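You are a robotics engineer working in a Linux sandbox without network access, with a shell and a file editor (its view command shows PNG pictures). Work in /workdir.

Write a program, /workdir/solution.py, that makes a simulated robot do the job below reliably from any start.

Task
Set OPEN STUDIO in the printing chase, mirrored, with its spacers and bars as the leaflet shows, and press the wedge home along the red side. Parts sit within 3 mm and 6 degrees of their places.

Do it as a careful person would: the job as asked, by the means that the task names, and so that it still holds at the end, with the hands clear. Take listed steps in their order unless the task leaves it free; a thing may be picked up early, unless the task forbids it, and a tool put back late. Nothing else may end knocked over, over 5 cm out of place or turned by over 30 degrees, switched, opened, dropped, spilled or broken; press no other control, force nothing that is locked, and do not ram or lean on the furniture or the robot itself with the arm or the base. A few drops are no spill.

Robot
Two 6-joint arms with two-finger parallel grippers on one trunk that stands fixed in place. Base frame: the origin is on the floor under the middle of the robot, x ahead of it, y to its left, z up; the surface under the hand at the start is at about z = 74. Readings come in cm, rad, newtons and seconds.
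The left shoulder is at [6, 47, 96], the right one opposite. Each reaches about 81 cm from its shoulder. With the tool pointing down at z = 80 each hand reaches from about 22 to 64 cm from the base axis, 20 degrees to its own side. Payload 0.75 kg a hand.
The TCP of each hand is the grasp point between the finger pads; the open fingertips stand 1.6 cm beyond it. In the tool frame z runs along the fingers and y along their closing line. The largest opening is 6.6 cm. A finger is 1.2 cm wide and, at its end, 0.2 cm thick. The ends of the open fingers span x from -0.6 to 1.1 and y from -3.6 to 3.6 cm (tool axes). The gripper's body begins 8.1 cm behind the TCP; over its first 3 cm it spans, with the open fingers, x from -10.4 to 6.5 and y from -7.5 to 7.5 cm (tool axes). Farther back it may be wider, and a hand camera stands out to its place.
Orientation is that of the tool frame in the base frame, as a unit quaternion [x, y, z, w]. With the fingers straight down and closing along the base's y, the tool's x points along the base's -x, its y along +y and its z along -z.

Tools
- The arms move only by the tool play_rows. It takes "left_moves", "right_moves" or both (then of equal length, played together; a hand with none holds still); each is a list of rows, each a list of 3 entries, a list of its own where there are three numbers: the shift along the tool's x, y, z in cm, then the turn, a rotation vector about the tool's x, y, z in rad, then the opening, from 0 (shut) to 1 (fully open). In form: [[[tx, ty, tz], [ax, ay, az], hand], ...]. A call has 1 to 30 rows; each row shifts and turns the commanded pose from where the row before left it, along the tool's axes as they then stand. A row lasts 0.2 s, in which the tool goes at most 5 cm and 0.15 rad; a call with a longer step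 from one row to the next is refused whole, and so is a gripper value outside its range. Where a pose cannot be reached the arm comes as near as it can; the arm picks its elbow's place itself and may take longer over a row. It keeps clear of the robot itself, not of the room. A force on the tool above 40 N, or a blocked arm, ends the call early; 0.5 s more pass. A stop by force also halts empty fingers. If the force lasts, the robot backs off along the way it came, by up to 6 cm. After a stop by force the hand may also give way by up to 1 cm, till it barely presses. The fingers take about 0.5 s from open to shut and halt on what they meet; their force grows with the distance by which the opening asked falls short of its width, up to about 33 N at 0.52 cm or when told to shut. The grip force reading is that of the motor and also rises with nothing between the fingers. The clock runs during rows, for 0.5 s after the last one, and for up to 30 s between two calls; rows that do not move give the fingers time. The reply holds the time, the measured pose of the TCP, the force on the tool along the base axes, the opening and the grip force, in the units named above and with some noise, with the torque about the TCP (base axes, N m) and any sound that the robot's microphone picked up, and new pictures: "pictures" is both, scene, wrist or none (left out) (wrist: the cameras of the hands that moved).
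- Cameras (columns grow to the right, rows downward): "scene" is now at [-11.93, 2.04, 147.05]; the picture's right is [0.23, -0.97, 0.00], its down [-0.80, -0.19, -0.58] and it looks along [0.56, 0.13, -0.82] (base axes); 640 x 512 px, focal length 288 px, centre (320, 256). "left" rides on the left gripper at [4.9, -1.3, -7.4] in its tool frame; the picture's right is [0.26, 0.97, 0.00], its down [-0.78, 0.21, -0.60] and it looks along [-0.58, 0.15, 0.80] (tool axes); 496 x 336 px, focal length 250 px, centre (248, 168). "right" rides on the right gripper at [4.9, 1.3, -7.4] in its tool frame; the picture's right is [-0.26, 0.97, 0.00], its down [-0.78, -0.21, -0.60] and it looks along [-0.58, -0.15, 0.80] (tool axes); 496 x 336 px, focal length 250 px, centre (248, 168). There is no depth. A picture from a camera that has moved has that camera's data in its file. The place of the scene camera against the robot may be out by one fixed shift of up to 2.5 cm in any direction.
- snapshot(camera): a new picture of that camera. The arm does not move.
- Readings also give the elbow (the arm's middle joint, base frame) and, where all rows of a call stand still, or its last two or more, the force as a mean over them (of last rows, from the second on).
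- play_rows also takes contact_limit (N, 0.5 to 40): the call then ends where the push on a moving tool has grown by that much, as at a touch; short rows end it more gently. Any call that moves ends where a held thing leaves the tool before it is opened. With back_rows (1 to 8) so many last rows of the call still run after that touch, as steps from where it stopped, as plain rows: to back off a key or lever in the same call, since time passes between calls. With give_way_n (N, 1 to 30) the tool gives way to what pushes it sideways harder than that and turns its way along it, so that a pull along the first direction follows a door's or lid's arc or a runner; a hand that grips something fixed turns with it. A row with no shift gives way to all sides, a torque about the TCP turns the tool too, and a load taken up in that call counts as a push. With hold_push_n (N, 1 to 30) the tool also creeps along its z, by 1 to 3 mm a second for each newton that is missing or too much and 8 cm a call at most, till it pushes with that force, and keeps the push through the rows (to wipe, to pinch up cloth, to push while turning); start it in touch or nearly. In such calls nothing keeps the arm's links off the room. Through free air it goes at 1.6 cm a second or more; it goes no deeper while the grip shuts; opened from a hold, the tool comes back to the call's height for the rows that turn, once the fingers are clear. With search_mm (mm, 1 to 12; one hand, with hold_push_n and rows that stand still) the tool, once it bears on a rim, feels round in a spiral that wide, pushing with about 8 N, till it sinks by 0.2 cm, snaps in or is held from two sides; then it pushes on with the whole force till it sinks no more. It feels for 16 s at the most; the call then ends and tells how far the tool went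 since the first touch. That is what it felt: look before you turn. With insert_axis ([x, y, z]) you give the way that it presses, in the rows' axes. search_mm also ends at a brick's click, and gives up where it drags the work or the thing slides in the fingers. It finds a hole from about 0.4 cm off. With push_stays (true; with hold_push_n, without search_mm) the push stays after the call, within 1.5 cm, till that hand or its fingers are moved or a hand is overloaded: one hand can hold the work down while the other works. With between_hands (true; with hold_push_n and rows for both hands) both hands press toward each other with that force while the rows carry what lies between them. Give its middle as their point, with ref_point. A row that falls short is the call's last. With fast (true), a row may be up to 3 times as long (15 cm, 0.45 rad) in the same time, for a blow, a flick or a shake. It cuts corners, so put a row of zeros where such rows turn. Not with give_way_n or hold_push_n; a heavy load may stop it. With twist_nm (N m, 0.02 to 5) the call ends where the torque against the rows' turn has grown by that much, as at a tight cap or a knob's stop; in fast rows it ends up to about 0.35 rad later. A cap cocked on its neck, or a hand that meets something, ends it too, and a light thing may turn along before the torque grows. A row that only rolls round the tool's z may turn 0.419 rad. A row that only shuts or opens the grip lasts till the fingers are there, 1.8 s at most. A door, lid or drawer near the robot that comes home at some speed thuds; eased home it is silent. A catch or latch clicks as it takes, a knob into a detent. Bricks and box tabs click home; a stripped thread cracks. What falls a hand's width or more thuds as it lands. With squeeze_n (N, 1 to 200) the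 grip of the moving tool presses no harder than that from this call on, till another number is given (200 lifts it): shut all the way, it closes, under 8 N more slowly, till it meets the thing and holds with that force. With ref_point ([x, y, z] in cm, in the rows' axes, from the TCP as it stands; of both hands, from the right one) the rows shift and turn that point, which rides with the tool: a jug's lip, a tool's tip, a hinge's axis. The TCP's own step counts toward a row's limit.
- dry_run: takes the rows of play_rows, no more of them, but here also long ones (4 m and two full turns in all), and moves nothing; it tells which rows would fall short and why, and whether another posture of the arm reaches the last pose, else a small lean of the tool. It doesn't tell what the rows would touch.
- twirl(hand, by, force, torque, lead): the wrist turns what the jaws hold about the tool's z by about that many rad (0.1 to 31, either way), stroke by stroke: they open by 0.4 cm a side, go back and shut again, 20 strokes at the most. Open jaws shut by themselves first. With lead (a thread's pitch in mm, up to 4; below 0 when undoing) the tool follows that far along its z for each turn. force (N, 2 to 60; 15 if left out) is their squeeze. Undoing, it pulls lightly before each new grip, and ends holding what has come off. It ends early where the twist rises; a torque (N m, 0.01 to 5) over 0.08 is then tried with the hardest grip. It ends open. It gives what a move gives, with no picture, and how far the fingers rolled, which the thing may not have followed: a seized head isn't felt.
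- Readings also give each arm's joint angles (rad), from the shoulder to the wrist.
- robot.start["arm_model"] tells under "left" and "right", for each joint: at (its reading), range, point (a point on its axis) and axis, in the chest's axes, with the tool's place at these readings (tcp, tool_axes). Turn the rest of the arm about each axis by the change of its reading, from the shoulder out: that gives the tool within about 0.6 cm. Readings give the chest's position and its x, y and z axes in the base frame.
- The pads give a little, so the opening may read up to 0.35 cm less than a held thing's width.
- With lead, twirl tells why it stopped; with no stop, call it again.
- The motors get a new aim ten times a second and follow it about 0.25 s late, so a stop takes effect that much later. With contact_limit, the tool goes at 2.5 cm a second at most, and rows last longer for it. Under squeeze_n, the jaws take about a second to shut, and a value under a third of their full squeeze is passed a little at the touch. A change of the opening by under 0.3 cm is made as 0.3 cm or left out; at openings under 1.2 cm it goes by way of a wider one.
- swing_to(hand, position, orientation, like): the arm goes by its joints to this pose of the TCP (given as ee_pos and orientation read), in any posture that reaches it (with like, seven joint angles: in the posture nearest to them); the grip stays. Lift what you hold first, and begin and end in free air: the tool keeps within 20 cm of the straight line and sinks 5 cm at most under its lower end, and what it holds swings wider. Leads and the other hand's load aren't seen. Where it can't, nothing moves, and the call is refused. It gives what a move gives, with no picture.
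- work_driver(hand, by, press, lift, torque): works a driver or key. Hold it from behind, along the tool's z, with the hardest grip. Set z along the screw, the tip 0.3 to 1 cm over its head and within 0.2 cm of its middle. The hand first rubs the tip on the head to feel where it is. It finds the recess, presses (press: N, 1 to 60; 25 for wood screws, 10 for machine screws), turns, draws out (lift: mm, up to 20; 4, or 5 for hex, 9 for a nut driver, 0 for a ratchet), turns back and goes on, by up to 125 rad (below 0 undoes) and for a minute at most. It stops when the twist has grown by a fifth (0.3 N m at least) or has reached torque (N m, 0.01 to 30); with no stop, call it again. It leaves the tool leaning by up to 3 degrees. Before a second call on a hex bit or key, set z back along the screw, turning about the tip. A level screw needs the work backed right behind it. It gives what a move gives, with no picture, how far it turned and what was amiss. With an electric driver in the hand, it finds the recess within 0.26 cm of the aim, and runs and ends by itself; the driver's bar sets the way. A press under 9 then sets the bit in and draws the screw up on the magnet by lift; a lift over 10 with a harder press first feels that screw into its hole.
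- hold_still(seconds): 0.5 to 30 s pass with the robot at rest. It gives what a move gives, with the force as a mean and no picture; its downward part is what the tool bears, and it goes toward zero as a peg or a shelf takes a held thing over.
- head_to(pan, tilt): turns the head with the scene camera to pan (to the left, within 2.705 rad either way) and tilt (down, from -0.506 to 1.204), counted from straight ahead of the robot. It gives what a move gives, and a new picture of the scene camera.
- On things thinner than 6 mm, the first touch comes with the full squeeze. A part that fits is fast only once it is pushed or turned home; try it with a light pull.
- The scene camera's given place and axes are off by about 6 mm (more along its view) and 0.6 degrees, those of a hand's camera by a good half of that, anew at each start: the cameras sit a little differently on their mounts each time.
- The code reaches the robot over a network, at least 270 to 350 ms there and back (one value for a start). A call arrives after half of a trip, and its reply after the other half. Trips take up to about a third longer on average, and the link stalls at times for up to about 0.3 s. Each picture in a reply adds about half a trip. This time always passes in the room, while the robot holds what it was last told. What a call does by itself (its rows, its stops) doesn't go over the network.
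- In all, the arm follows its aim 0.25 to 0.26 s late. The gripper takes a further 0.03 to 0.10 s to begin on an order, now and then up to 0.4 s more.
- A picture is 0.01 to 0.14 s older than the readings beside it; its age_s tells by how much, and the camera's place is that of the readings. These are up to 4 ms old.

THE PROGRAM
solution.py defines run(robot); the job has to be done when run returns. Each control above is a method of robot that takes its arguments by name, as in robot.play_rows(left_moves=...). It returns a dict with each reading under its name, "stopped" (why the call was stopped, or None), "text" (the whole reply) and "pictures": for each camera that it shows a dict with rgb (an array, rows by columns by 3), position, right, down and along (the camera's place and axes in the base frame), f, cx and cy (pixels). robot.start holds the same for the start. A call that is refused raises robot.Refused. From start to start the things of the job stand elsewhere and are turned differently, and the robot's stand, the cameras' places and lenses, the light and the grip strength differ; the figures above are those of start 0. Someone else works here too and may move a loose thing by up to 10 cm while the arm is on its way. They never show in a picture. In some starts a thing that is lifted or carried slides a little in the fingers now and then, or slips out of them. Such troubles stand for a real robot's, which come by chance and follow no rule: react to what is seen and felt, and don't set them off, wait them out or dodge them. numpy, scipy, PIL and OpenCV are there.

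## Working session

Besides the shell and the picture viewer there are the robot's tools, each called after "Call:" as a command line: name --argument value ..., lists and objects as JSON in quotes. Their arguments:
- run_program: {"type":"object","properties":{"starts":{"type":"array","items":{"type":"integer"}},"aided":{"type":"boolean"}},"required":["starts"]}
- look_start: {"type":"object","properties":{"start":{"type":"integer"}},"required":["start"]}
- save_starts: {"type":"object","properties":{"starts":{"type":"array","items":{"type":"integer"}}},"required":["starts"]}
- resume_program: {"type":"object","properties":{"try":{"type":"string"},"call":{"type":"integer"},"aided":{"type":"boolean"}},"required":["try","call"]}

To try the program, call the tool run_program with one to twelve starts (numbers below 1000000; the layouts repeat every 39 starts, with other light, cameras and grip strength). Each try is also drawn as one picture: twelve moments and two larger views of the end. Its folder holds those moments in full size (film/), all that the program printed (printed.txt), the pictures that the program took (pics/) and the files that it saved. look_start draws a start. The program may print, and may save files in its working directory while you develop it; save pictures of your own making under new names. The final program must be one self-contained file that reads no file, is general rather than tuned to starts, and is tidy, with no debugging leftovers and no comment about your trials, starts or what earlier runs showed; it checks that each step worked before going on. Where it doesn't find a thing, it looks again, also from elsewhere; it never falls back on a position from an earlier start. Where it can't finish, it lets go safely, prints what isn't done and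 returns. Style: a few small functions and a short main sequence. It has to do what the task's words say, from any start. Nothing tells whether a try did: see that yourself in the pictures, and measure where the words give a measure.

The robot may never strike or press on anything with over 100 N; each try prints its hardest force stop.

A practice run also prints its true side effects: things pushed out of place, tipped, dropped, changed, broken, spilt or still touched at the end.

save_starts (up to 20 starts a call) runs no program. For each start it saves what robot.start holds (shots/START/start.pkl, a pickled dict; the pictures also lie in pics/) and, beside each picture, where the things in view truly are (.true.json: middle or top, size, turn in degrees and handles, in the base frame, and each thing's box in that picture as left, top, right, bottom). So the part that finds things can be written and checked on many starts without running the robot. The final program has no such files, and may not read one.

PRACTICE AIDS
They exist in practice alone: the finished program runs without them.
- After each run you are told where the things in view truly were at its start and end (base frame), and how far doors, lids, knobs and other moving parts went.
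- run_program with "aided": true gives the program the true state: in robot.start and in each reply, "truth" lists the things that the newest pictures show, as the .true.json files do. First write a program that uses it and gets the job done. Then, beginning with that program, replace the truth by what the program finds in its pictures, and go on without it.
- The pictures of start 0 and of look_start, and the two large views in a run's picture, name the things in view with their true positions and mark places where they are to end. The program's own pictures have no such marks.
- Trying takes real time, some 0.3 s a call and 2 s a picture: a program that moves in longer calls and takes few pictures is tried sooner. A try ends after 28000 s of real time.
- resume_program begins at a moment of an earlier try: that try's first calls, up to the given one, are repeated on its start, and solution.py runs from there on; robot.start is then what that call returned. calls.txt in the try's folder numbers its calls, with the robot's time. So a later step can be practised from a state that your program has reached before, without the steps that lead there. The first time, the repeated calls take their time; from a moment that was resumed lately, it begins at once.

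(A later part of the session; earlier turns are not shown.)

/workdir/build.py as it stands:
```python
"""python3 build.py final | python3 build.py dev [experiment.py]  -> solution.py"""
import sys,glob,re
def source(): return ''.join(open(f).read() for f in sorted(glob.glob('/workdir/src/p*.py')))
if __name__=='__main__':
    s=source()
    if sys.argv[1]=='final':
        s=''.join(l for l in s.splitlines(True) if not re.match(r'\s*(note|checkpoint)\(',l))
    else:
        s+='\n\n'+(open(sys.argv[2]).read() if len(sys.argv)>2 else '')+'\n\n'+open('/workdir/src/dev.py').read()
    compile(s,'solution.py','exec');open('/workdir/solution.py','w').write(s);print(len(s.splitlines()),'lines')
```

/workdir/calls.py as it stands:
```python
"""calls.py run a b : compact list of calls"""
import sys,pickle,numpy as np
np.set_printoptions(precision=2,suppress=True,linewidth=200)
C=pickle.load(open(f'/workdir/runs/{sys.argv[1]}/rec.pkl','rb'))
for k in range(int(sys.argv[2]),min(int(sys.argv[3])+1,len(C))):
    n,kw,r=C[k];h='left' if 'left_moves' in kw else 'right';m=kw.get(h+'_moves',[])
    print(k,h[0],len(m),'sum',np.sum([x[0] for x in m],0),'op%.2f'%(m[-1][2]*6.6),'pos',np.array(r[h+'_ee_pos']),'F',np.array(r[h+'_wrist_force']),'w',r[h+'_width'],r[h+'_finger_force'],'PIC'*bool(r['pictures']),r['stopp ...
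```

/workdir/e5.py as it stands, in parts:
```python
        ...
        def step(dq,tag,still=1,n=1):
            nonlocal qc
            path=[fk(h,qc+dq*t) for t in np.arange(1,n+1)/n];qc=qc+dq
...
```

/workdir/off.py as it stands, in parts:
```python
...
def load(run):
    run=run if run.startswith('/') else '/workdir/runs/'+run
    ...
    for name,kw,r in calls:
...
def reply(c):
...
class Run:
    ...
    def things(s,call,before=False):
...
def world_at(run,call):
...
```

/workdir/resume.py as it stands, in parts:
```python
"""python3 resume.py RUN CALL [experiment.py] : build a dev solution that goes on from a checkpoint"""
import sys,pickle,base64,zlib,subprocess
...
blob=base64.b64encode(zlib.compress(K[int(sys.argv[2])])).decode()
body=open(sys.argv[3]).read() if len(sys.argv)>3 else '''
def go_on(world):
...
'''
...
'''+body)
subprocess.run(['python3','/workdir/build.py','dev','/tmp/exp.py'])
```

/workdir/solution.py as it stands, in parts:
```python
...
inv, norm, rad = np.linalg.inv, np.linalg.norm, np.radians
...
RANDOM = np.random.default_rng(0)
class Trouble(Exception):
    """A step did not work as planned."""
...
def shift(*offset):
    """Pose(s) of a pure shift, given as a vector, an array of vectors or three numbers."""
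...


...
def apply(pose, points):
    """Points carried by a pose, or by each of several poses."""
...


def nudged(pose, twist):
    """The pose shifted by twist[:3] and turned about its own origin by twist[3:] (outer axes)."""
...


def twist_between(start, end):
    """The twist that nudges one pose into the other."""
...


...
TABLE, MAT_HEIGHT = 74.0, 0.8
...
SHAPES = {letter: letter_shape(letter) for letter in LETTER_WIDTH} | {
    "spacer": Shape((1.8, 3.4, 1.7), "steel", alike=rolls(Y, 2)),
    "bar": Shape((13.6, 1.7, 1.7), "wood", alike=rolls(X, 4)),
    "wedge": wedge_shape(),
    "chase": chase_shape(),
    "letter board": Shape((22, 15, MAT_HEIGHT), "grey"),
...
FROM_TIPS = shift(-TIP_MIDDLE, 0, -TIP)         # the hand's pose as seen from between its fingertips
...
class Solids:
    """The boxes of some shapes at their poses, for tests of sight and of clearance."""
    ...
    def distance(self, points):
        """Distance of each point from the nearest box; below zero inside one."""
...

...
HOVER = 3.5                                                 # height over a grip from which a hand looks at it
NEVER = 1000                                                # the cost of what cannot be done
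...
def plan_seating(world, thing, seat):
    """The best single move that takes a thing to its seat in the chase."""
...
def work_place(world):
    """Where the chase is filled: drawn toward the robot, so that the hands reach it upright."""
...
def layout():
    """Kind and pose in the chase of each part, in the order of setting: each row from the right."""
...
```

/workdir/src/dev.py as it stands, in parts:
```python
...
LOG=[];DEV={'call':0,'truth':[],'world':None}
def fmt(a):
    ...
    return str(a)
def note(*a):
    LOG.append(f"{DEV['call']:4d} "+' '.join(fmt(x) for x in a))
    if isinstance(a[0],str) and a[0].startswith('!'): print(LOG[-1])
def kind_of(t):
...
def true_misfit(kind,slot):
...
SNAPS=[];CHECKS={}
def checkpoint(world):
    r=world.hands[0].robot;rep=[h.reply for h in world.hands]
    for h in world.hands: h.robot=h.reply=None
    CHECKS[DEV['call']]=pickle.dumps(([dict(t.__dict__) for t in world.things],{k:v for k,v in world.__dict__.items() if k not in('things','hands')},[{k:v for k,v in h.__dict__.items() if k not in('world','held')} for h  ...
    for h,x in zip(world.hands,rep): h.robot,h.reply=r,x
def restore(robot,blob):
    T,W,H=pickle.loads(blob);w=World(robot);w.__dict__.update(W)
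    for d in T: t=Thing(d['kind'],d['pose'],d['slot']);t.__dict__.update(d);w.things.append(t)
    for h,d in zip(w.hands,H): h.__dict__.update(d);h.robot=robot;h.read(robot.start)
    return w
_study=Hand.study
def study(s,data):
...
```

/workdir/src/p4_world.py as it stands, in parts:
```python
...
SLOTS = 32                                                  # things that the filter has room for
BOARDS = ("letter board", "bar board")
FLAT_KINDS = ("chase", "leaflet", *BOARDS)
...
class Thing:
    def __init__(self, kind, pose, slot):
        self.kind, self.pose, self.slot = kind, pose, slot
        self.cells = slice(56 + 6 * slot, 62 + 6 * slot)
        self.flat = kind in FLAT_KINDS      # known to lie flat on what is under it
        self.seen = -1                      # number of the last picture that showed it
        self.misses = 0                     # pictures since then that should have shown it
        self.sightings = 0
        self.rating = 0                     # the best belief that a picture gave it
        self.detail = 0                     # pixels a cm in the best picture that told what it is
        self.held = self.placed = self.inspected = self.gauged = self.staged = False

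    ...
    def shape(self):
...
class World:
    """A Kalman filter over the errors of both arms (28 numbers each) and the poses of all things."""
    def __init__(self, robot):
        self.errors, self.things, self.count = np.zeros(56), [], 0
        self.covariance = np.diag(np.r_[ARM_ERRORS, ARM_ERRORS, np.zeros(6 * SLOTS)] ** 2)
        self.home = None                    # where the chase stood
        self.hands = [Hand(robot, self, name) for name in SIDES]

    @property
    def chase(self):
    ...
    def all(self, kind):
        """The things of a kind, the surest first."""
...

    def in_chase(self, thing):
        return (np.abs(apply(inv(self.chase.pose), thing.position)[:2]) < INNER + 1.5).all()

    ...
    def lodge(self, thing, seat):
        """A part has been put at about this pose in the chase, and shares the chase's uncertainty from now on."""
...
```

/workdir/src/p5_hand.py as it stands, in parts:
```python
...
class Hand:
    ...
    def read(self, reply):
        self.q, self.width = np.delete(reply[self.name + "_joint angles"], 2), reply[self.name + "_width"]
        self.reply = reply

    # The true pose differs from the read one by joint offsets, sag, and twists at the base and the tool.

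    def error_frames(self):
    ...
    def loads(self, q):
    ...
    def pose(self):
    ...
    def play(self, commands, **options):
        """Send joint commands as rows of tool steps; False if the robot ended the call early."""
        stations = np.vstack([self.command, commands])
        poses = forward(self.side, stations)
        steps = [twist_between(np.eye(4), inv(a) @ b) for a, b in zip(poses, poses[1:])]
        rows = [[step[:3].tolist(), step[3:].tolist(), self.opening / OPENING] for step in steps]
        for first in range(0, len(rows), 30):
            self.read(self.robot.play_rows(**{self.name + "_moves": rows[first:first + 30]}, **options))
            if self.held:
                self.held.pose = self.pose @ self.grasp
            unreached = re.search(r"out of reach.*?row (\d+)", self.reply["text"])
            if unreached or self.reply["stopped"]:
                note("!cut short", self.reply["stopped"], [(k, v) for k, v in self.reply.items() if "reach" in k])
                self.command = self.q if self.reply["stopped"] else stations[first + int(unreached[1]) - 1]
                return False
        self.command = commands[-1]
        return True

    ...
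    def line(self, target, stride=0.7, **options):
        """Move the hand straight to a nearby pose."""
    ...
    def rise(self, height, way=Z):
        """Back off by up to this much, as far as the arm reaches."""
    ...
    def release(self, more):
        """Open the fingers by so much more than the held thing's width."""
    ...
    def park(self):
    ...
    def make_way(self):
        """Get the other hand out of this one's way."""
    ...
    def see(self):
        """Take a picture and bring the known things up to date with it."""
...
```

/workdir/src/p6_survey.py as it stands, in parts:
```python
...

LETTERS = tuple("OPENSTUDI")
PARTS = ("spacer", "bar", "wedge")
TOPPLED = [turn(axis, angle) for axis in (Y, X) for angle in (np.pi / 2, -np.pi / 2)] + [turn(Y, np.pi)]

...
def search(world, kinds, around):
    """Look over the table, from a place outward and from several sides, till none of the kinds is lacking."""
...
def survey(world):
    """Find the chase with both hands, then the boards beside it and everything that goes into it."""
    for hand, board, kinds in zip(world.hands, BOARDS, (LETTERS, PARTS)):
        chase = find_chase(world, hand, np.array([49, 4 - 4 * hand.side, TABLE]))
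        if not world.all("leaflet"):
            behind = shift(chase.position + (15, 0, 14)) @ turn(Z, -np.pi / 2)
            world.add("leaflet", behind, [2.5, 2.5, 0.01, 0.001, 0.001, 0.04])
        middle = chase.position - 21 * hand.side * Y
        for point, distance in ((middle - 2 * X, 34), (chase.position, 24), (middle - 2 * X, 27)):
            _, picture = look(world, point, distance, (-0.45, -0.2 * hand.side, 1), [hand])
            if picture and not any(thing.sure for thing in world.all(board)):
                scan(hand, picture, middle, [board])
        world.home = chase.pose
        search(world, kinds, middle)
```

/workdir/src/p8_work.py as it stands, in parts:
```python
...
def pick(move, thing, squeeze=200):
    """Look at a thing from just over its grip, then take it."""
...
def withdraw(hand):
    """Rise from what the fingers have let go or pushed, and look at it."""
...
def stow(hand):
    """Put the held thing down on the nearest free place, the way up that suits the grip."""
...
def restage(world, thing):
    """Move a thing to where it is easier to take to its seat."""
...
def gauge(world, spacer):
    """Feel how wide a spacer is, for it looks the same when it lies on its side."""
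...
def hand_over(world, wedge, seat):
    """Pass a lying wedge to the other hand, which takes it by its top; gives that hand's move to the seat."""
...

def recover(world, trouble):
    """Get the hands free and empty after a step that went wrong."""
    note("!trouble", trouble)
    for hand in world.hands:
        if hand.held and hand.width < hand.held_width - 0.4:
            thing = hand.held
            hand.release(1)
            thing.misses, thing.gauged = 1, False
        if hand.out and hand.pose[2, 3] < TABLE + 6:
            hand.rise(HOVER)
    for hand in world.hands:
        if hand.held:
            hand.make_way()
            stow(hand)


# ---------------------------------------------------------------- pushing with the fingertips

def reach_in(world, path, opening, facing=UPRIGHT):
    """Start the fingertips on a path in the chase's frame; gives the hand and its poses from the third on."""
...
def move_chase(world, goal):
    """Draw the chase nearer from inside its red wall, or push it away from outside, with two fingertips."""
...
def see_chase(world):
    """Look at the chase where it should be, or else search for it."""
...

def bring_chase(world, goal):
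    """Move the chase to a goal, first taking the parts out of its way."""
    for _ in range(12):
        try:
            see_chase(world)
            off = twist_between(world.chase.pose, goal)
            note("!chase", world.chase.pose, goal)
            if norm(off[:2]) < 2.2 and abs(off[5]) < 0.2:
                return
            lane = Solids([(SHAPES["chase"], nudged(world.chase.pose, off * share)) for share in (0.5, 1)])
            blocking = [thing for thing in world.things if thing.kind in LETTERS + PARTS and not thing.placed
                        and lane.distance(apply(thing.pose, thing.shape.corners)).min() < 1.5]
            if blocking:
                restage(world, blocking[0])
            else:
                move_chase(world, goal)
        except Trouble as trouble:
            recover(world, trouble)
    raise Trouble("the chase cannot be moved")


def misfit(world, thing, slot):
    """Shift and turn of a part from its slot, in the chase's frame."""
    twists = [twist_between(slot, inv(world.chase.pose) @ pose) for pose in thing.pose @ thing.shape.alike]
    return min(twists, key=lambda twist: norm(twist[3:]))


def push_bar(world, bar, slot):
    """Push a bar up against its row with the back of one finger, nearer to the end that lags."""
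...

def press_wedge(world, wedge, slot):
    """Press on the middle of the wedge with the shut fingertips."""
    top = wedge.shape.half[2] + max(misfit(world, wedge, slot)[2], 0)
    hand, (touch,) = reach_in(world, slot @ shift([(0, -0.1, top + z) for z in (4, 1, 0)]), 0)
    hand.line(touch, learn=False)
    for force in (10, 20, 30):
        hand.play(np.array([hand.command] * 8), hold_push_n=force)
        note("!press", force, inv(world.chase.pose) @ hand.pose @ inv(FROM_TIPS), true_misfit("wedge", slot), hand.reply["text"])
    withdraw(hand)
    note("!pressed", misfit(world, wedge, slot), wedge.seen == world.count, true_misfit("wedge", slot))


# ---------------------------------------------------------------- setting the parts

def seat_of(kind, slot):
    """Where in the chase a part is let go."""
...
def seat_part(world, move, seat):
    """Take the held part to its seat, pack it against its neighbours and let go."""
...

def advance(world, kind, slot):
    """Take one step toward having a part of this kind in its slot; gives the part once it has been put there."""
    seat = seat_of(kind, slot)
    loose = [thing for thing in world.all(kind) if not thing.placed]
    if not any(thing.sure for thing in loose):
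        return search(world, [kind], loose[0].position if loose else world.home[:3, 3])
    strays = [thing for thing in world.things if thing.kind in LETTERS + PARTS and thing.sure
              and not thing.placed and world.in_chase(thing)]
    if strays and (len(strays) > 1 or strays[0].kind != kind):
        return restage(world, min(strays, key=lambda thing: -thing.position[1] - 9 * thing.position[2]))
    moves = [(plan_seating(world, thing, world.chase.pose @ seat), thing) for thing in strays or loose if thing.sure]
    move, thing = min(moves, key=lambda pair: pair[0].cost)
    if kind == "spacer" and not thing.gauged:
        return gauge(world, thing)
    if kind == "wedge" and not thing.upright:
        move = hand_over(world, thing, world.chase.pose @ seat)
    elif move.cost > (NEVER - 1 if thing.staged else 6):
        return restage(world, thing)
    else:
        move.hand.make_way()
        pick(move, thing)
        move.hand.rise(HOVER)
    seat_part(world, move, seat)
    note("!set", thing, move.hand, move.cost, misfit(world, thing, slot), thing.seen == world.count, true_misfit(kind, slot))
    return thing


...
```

```bash
cd /workdir && grep '!' runs/020_start32/log.txt | cut -c1-200; python3 calls.py 020_start32 84 112 | cut -c1-170; python3 - <<'E'
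import pickle
C=pickle.load(open('/workdir/runs/020_start32/rec.pkl','rb'))
print([(k,c[2]['heard']) for k,c in enumerate(C) if 'heard' in c[2]]);print(list(C[91][2]))
print([t for t in C[96][2]['truth'] if 'wedge' in t['name']])
E
```

```text
  27 !set bar#17 right 2.63 [ 0.07 -1.2   0.04 -0.    0.    0.  ] True true(0.0,-1.2,0.0 y1 t0) ch[36.5, 4.2]-89
  39 !pushed bar#17 [-0.04 -0.28 -0.01  0.    0.    0.02] True true(-0.1,-0.3,0.0 y1 t0) ch[36.5, 4.2]-89
  39 !handover (40.28,-19.60,75.35 y-178.5 t89.9) right 1.23 (4.15,1.58,0.00 y-0.0 t90.0) (33.00,-12.01,78.50 y-133.5 t35.0)
  42 !trouble the wedge lies otherwise than it seemed
  42 !handover (40.29,-19.53,75.20 y1.4 t88.6) right 1.23 (4.15,1.58,0.00 y-0.0 t90.0) (33.00,-12.01,78.50 y-133.6 t35.0)
  52 !taking (33.10,-11.97,78.68 y-134.1 t35.0) left 0.30 (-0.35,0.00,2.04 y-0.0 t180.0)
  84 !set wedge#20 left 0.30 [-0.13 -0.24  0.05  0.   -0.    0.  ] True true(-0.1,-0.2,0.2 y0 t0) ch[36.5, 4.2]-89
  91 !press 10 (0.12,-5.04,2.36 y179.9 t179.7) true(-0.1,-0.2,0.2 y0 t0) ch[36.5, 4.2]-89 clock: 1106.6
  92 !press 20 (0.16,-5.06,2.35 y179.9 t179.6) true(-0.1,-0.2,0.2 y0 t0) ch[36.5, 4.2]-89 clock: 1109.0
  93 !press 30 (0.16,-5.06,2.35 y179.9 t179.6) true(-0.1,-0.2,0.2 y0 t0) ch[36.5, 4.2]-89 clock: 1111.4
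  96 !pressed [-0.09 -0.15  0.1   0.01 -0.    0.  ] True true(0.0,-0.3,0.1 y0 t0) ch[36.5, 4.2]-89
  97 !resync [ 0.    0.02  0.04  0.01 -0.05  0.01]
  99 !chase (37.37,3.90,74.79 y-89.1 t0.1) (53.24,3.58,74.79 y-90.5 t0.2)
 112 !chase (53.90,2.91,74.79 y-90.9 t0.2) (53.24,3.58,74.79 y-90.5 t0.2)
84 l 1 sum [0 0 0] op6.60 pos [31.77  5.02 83.77] F [-0.2  0.7 -4.2] w 6.57 0.0 PIC   
85 l 27 sum [ 0.02 -0.1   2.56] op6.60 pos [31.73  4.19 82.6 ] F [-3.5  7.1  0.7] w 6.57 0.0    
86 l 1 sum [0 0 0] op6.60 pos [31.73  4.17 82.62] F [-4.2  7.   0.6] w 6.57 0.1 PIC   
87 l 2 sum [ 0. -0.  0.] op0.00 pos [31.69  4.09 82.59] F [-2.2  3.4  0.8] w 0.0 25.7    
88 l 6 sum [ 0.1  -0.16  3.2 ] op0.00 pos [31.78  3.85 79.82] F [-0.1 -1.1  1.6] w 0.0 25.0    
89 l 2 sum [-0.11  0.27 -0.82] op0.00 pos [31.69  4.02 79.78] F [-1.6  3.8  0.3] w 0.0 25.4    
90 l 3 sum [ 0.32 -0.05  1.86] op0.00 pos [31.62  3.91 78.89] F [ 0.7 -1.4  6.3] w 0.0 24.9    
91 l 8 sum [0. 0. 0.] op0.00 pos [31.64  3.89 78.79] F [-1.1  0.7 12.1] w 0.0 25.9   {'heard': 'snap'} {'hold_push_n': 10}
92 l 8 sum [0. 0. 0.] op0.00 pos [31.65  3.87 78.78] F [-4.1  5.7 19.9] w 0.0 25.6    {'hold_push_n': 20}
93 l 8 sum [0. 0. 0.] op0.00 pos [31.67  3.85 78.78] F [-8.3 12.7 33.2] w 0.0 25.0    {'hold_push_n': 30}
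94 l 4 sum [-0.66  0.42 -5.15] op0.00 pos [31.68  3.94 80.1 ] F [ 2.6 -4.  -2.8] w 0.0 25.8    
95 l 5 sum [ 0.12  0.09 -0.31] op6.60 pos [31.69  4.01 80.35] F [ 1.9 -3.  -3. ] w 6.57 0.1    
96 l 1 sum [0 0 0] op6.60 pos [31.7   4.01 80.39] F [ 1.5 -2.8 -4.2] w 6.57 0.1 PIC   
97 l 22 sum [ 0.09  1.95 -3.2 ] op6.60 pos [33.62  2.41 84.93] F [-6.5 12.   0.8] w 6.57 0.0    
98 l 4 sum [ 1.41  1.22 -3.16] op6.60 pos [33.7   2.43 86.97] F [-0.1  0.2 -2.2] w 6.57 0.0    
99 l 1 sum [0 0 0] op6.60 pos [33.72  2.42 87.04] F [-0.4 -0.2 -3. ] w 6.57 0.1 PIC   
100 l 30 sum [ 3.16 -3.15  3.9 ] op6.60 pos [29.18  3.44 82.25] F [ 3.4 -7.9 -3.3] w 6.57 0.3    
101 l 4 sum [1.39 0.63 0.29] op6.60 pos [28.12  4.16 81.75] F [ 3.1 -7.5 -2.4] w 6.57 0.0    
102 l 1 sum [0 0 0] op6.60 pos [28.09  4.2  81.71] F [ 3.3 -7.4 -2.2] w 6.57 0.0 PIC   
103 l 7 sum [1.56 0.3  4.66] op6.60 pos [27.88  4.3  78.01] F [ 1.1 -1.5  2.6] w 6.57 0.1    
104 l 2 sum [-0.23 -0.08  0.04] op6.60 pos [27.92  4.23 77.9 ] F [0.  0.1 2.1] w 6.57 0.1    
105 l 4 sum [ 0.19 -0.11  1.51] op6.60 pos [27.92  4.46 76.13] F [-3.1  6.2  2.5] w 6.57 0.1    
106 l 26 sum [-16.16   0.27   4.1 ] op6.60 pos [39.89  1.56 75.81] F [-16.4   7.4   1.9] w 6.55 0.0    
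107 l 4 sum [-3.03  1.79  0.42] op6.60 pos [43.32  2.96 76.  ] F [-15.5   2.6   2.9] w 6.59 0.6    
108 l 4 sum [-1.13  1.41  0.13] op6.60 pos [44.25  3.77 76.06] F [-10.4  -5.2  -0.8] w 6.57 0.1    
109 l 4 sum [ 5.24 -4.06 -2.01] op6.60 pos [43.21  3.65 76.12] F [ 7.2 -8.8 -3.5] w 6.57 0.2    
110 l 6 sum [-1.62  0.18 -5.11] op6.60 pos [43.19  3.86 80.95] F [-0.3 -0.3 -4.1] w 6.57 0.0    
111 l 20 sum [-4.06 -3.15 -3.58] op6.60 pos [47.69  4.66 86.49] F [ 5.8 -6.3 -2.4] w 6.57 0.0    
112 l 1 sum [0 0 0] op6.60 pos [47.68  4.66 86.52] F [ 5.6 -5.7 -2.7] w 6.57 0.0 PIC   
[(91, 'snap')]
['stopped', 'text', 'clock', 'left_ee_pos', 'left_orientation', 'left_wrist_force', 'left_mean force', 'left_moment', 'left_width', 'left_finger_force', 'left_joint angles', 'left_elbow', 'right_ee_pos', 'right_orientation', 'right_wrist_force', 'right_mean force', 'right_moment', 'right_width', 'right_finger_force', 'right_joint angles', 'right_elbow', "left joints allow a turn about the tool's z of", 'chest position', 'chest axes', 'head pan, tilt', 'heard', 'truth', 'pictures']
[{'name': 'locking wedge', 'centre': [31.3, 4.1, 75.8], 'size': [13.6, 1.4, 2.7], 'yaw': -89.0, 'tilt': 0, 'foot_top_z': [74.4, 77.1]}]
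```

View /workdir/runs/020_start32/film.png

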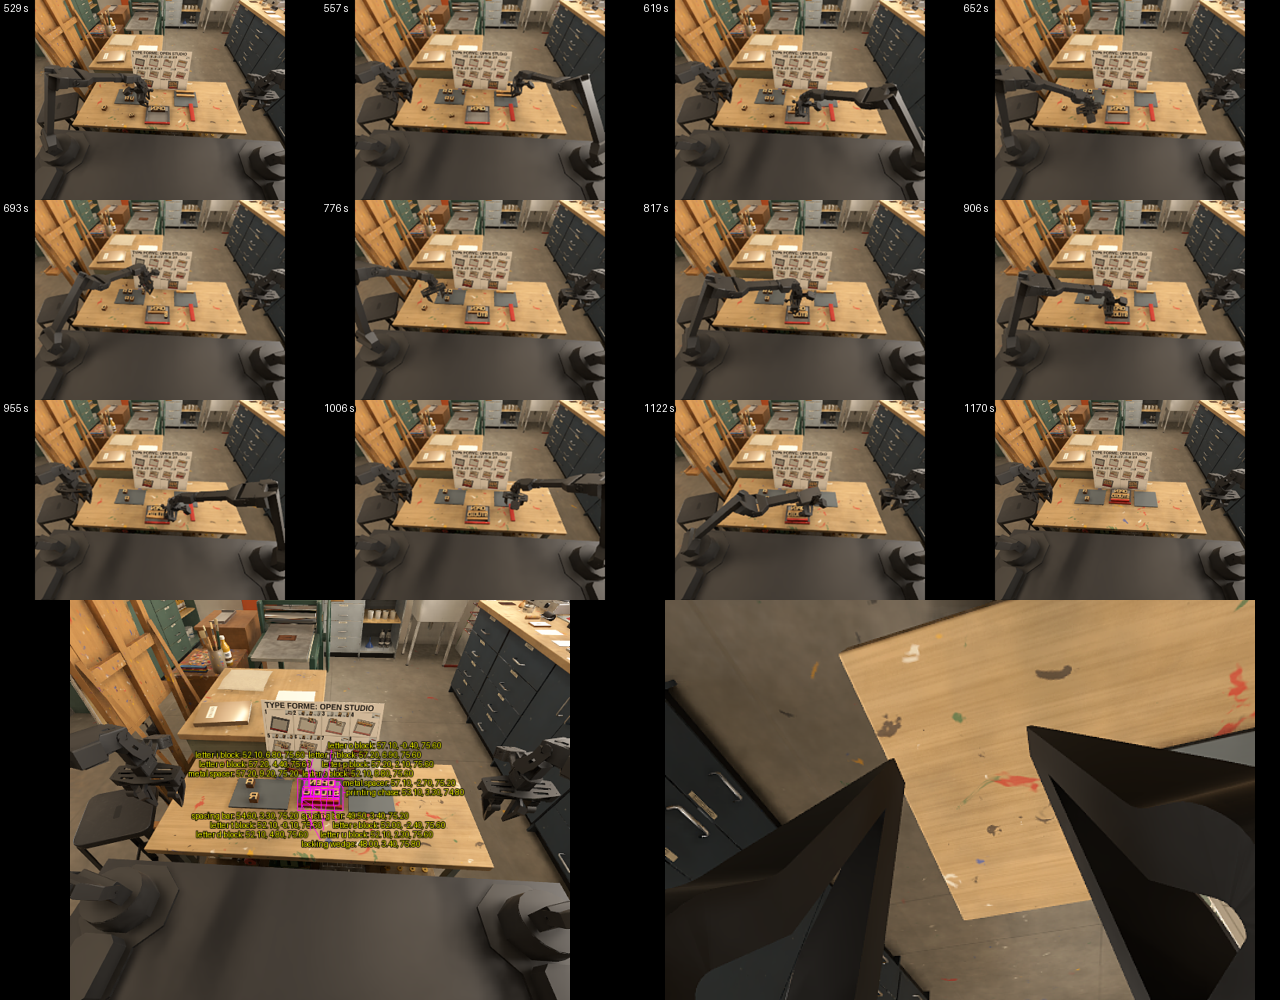

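```bash
cd /workdir && export OMP_NUM_THREADS=1
python3 - <<'E'
def sub(f,a,b):
    s=open(f).read(); assert s.count(a)==1,(f,a,s.count(a)); open(f,'w').write(s.replace(a,b))
def between(f,a,b,new):
    s=open(f).read(); i=s.index(a); j=s.index(b,i) if b else len(s); open(f,'w').write(s[:i]+new+s[j:])
f='src/p5_hand.py'
sub(f,'''        stations = np.vstack([self.command, commands])
''','''        stations = [self.command]
        for command in commands:
            stations += list(np.linspace(stations[-1], command, int(np.abs(command - stations[-1]).sum() / 0.135) + 2)[1:])
        stations = np.array(stations)
''')
sub(f,'''        self.reply = reply
''','''        self.reply = reply
        self.world.snapped |= "snap" in reply.get("heard", "") or "click" in reply.get("heard", "")
        note("!heard" if "heard" in reply else "", reply.get("heard"))
''')
sub('src/dev.py','''def note(*a):
''','''def note(*a):
    if a[0]=='': return
''')
f='src/p4_world.py'
sub(f,'''        self.home = None                    # where the chase stood
''','''        self.home = None                    # where the chase stood
        self.forme = []                     # the parts in the chase, in the order of setting
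        self.snapped = False                # whether the wedge was heard to go home
''')
f='src/p8_work.py'
between(f,'def recover(','# ---------------------------------------------------------------- pushing','''def recover(world):
    """Get the hands free and empty, should a step have gone wrong."""
    for hand in world.hands:
        if hand.held and hand.width < hand.held_width - 0.4:
            thing = hand.held
            note("!dropped", thing, thing.pose)
            hand.release(1)
            thing.misses, thing.gauged = 1, False
        if hand.out and hand.pose[2, 3] < TABLE + 5:
            hand.rise(HOVER)
    for hand in world.hands:
        if hand.held:
            hand.make_way()
            stow(hand)


def persist(aim, tries, step, world, *arguments):
    """Repeat a step till it tells that its aim is met."""
    cause = "too many steps"
    for _ in range(tries):
        try:
            recover(world)
            if step(world, *arguments):
                return
        except Trouble as trouble:
            note("!trouble", trouble)
            cause = trouble
    raise Trouble(f"could not {aim} ({cause})")


''')
between(f,'def bring_chase(','def misfit(','''def bring_chase(world, goal):
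    """Take a part out of the chase's way, or move the chase toward a goal; True once it is there."""
    see_chase(world)
    off = twist_between(world.chase.pose, goal)
    note("!chase", world.chase.pose, goal)
    if norm(off[:2]) < 2.2 and abs(off[5]) < 0.2:
        return True
    lane = Solids([(SHAPES["chase"], nudged(world.chase.pose, off * share)) for share in (0.5, 1)])
    for thing in world.loose():
        if lane.distance(apply(thing.pose, thing.shape.corners)).min() < 1.5:
            return restage(world, thing)
    return move_chase(world, goal)


''')
between(f,'def press_wedge(','# ---------------------------------------------------------------- setting','''def press_wedge(world):
    """Press on the wedge with the shut fingertips, harder and harder; True once it has snapped home."""
    checkpoint(world)
    wedge, slot = world.forme[-1], layout()[-1][1]
    off = misfit(world, wedge, slot)
    top = (RANDOM.uniform(-3, 3) * wedge.pressed, off[1], wedge.shape.half[2] + max(off[2], 0))
    hand, (touch,) = reach_in(world, slot @ shift(top + np.outer((4, 1, 0), Z)), 0)
    hand.line(touch, learn=False)
    wedge.pressed = True
    for force in (12, 20, 30):
        hand.play([hand.command] * 8, hold_push_n=force)
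        note("!press", force, inv(world.chase.pose) @ hand.pose @ inv(FROM_TIPS), hand.reply[hand.name + "_wrist_force"])
        if world.snapped:
            break
    hand.play([hand.command] * 8, hold_push_n=1)
    world.lodge(wedge, slot @ shift(0, -0.15, 0.05))
    withdraw(hand)
    note("!pressed", misfit(world, wedge, slot), wedge.seen == world.count, true_misfit("wedge", slot))
    return world.snapped


''')
between(f,'def advance(',None,'''def fetch(world, kind, slot):
    """Take one step toward having a part of this kind in its slot."""
    seat = seat_of(kind, slot)
    loose = [thing for thing in world.all(kind) if not thing.placed]
    if not any(thing.sure for thing in loose):
        return search(world, [kind], loose[0].position if loose else world.home[:3, 3])
    strays = [thing for thing in world.loose() if thing.sure and world.in_chase(thing)]
    if strays and (len(strays) > 1 or strays[0].kind != kind):
        return restage(world, max(strays, key=lambda thing: thing.position @ (0, 1, 9)))
    moves = [(plan_seating(world, thing, world.chase.pose @ seat), thing) for thing in strays or loose if thing.sure]
    move, thing = min(moves, key=lambda pair: pair[0].cost)
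    if kind == "spacer" and not thing.gauged:
        return gauge(world, thing)
    if kind == "wedge" and not thing.upright:
        move = hand_over(world, thing, world.chase.pose @ seat)
    elif move.cost > (NEVER - 1 if thing.staged else 6):
        return restage(world, thing)
    else:
        move.hand.make_way()
        pick(move, thing)
        move.hand.rise(HOVER)
    world.snapped = False
    seat_part(world, move, seat)
    note("!set", thing, move.hand, move.cost, misfit(world, thing, slot), thing.seen == world.count, true_misfit(kind, slot))
    if thing.misses or not sits(world, thing, slot):
        thing.placed = False
        raise Trouble(f"the {kind} does not sit in its place")
    return world.forme.append(thing)


def sits(world, thing, slot):
    """Whether a part is on the chase's floor and near enough to its slot to be pushed home."""
    limits = {"bar": (0.45, 2.0, 0.35, 0.3, 0.06, 0.12), "wedge": (0.45, 0.6, 1.0, 0.3, 0.1, 0.05)}
    return (np.abs(misfit(world, thing, slot)) < limits.get(thing.kind, (1.2, 0.8, 0.45, 0.3, 0.3, 0.3))).all()


def set_part(world, number, kind, slot):
    """Work on a part of the forme; True once it sits in its slot, a bar close against its row."""
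    checkpoint(world)
    note("!earlier" if (bad := [(fmt(t), t.misses, misfit(world, t, s)) for t, (_, s) in zip(world.forme, layout()) if t.misses or not sits(world, t, s)]) else "", bad)
    if len(world.forme) == number:
        return fetch(world, kind, slot)
    if kind == "bar" and misfit(world, world.forme[-1], slot)[1] < -0.33:
        return push_bar(world, world.forme[-1], slot)
    return True


def withdraw_arms(world):
    """Put down whatever is still held and move both hands clear of the work."""
    recover(world)
    for hand in sorted(world.hands, key=lambda hand: not hand.out):
        hand.park()
    return True


def do_job(world):
    if world.home is None:
        persist("find the things", 3, survey, world)
        persist("draw the chase nearer", 12, bring_chase, world, work_place(world))
    for number, (kind, slot) in list(enumerate(layout()))[max(len(world.forme) - 1, 0):]:
        persist(f"set the {kind}", 18, set_part, world, number, kind, slot)
    persist("press the wedge home", 4, press_wedge, world)
    persist("push the chase back", 8, bring_chase, world, world.home)


def run(robot, world=None):
    world = world or World(robot)
    try:
        do_job(world)
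    except (Trouble, robot.Refused) as trouble:
        print(f"Not done: {trouble}. Parts set: {len(world.forme)} of {len(layout())}.")
    try:
        persist("move the hands clear", 3, withdraw_arms, world)
    except (Trouble, robot.Refused) as trouble:
        print(f"Not done: {trouble}.")
''')
sub('src/p4_world.py','self.gauged = self.staged = False','self.gauged = self.staged = self.pressed = False')
sub('src/p4_world.py','''    def in_chase(self, thing):''','''    def loose(self):
        """The parts that are still to be set."""
        return [thing for thing in self.things if thing.kind in LETTERS + PARTS and not thing.placed]

    def in_chase(self, thing):''')
sub('src/p6_survey.py','''LETTERS = tuple("OPENSTUDI")
PARTS = ("spacer", "bar", "wedge")
''','')
sub('src/p4_world.py','''BOARDS = (''','''LETTERS = tuple("OPENSTUDI")
PARTS = ("spacer", "bar", "wedge")
BOARDS = (''')
sub('src/p6_survey.py','''    for hand, board, kinds in zip(world.hands, BOARDS, (LETTERS, PARTS)):
''','''    for hand in world.hands:
        if not hand.mounts:
            hand.see()
    for hand, board, kinds in zip(world.hands, BOARDS, (LETTERS, PARTS)):
''')
sub('src/p6_survey.py','''        search(world, kinds, middle)''','''        search(world, kinds, middle)
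    return True''')
between('resume.py',"body=open","subprocess.run([",'''body=open(sys.argv[3]).read() if len(sys.argv)>3 else 'def go_on(robot,world): _whole(robot,world)\\n'
open('/tmp/exp.py','w').write(f\'\'\'import base64,zlib
_whole=run
def run(robot):
    go_on(robot,restore(robot,zlib.decompress(base64.b64decode("{blob}"))))
\'\'\'+body)
''')
between('src/dev.py','def checkpoint(','_study=Hand.study','''def checkpoint(world):
    CHECKS[DEV['call']]=pickle.dumps(([dict(t.__dict__) for t in world.things],{k:[t.slot for t in v] if k=='forme' else v for k,v in world.__dict__.items() if k not in('things','hands')},[{k:v for k,v in h.__dict__.items() if k not in('world','held','robot','reply')} for h in world.hands]))
def restore(robot,blob):
    T,W,H=pickle.loads(blob);w=World(robot);w.__dict__.update(W)
    for d in T: t=Thing(d['kind'],d['pose'],d['slot']);t.__dict__.update(d);w.things.append(t)
    w.forme=[[t for t in w.things if t.slot==k][0] for k in w.forme]
    for h,d in zip(w.hands,H): h.__dict__.update(d);h.robot=robot;h.read(robot.start)
    return w
''')
sub('src/dev.py',"    if isinstance(a[0],str) and a[0].startswith('!'): print(LOG[-1])","    if a[0] in ('!trouble','!dropped','!cut short','!earlier','!heard','!resync'): print(LOG[-1][:150])")
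E
grep -n "def __init__(self, robot):" -A8 src/p4_world.py; python3 build.py dev && python3 -m pyflakes solution.py 2>&1 | head
```

```text
49:    def __init__(self, robot):
50-        self.errors, self.things, self.count = np.zeros(56), [], 0
51-        self.covariance = np.diag(np.r_[ARM_ERRORS, ARM_ERRORS, np.zeros(6 * SLOTS)] ** 2)
52-        self.home = None                    # where the chase stood
53-        self.forme = []                     # the parts in the chase, in the order of setting
54-        self.snapped = False                # whether the wedge was heard to go home
55-        self.hands = [Hand(robot, self, name) for name in SIDES]
56-
57-    @property
2098 lines
python3.13: No module named pyflakes
```

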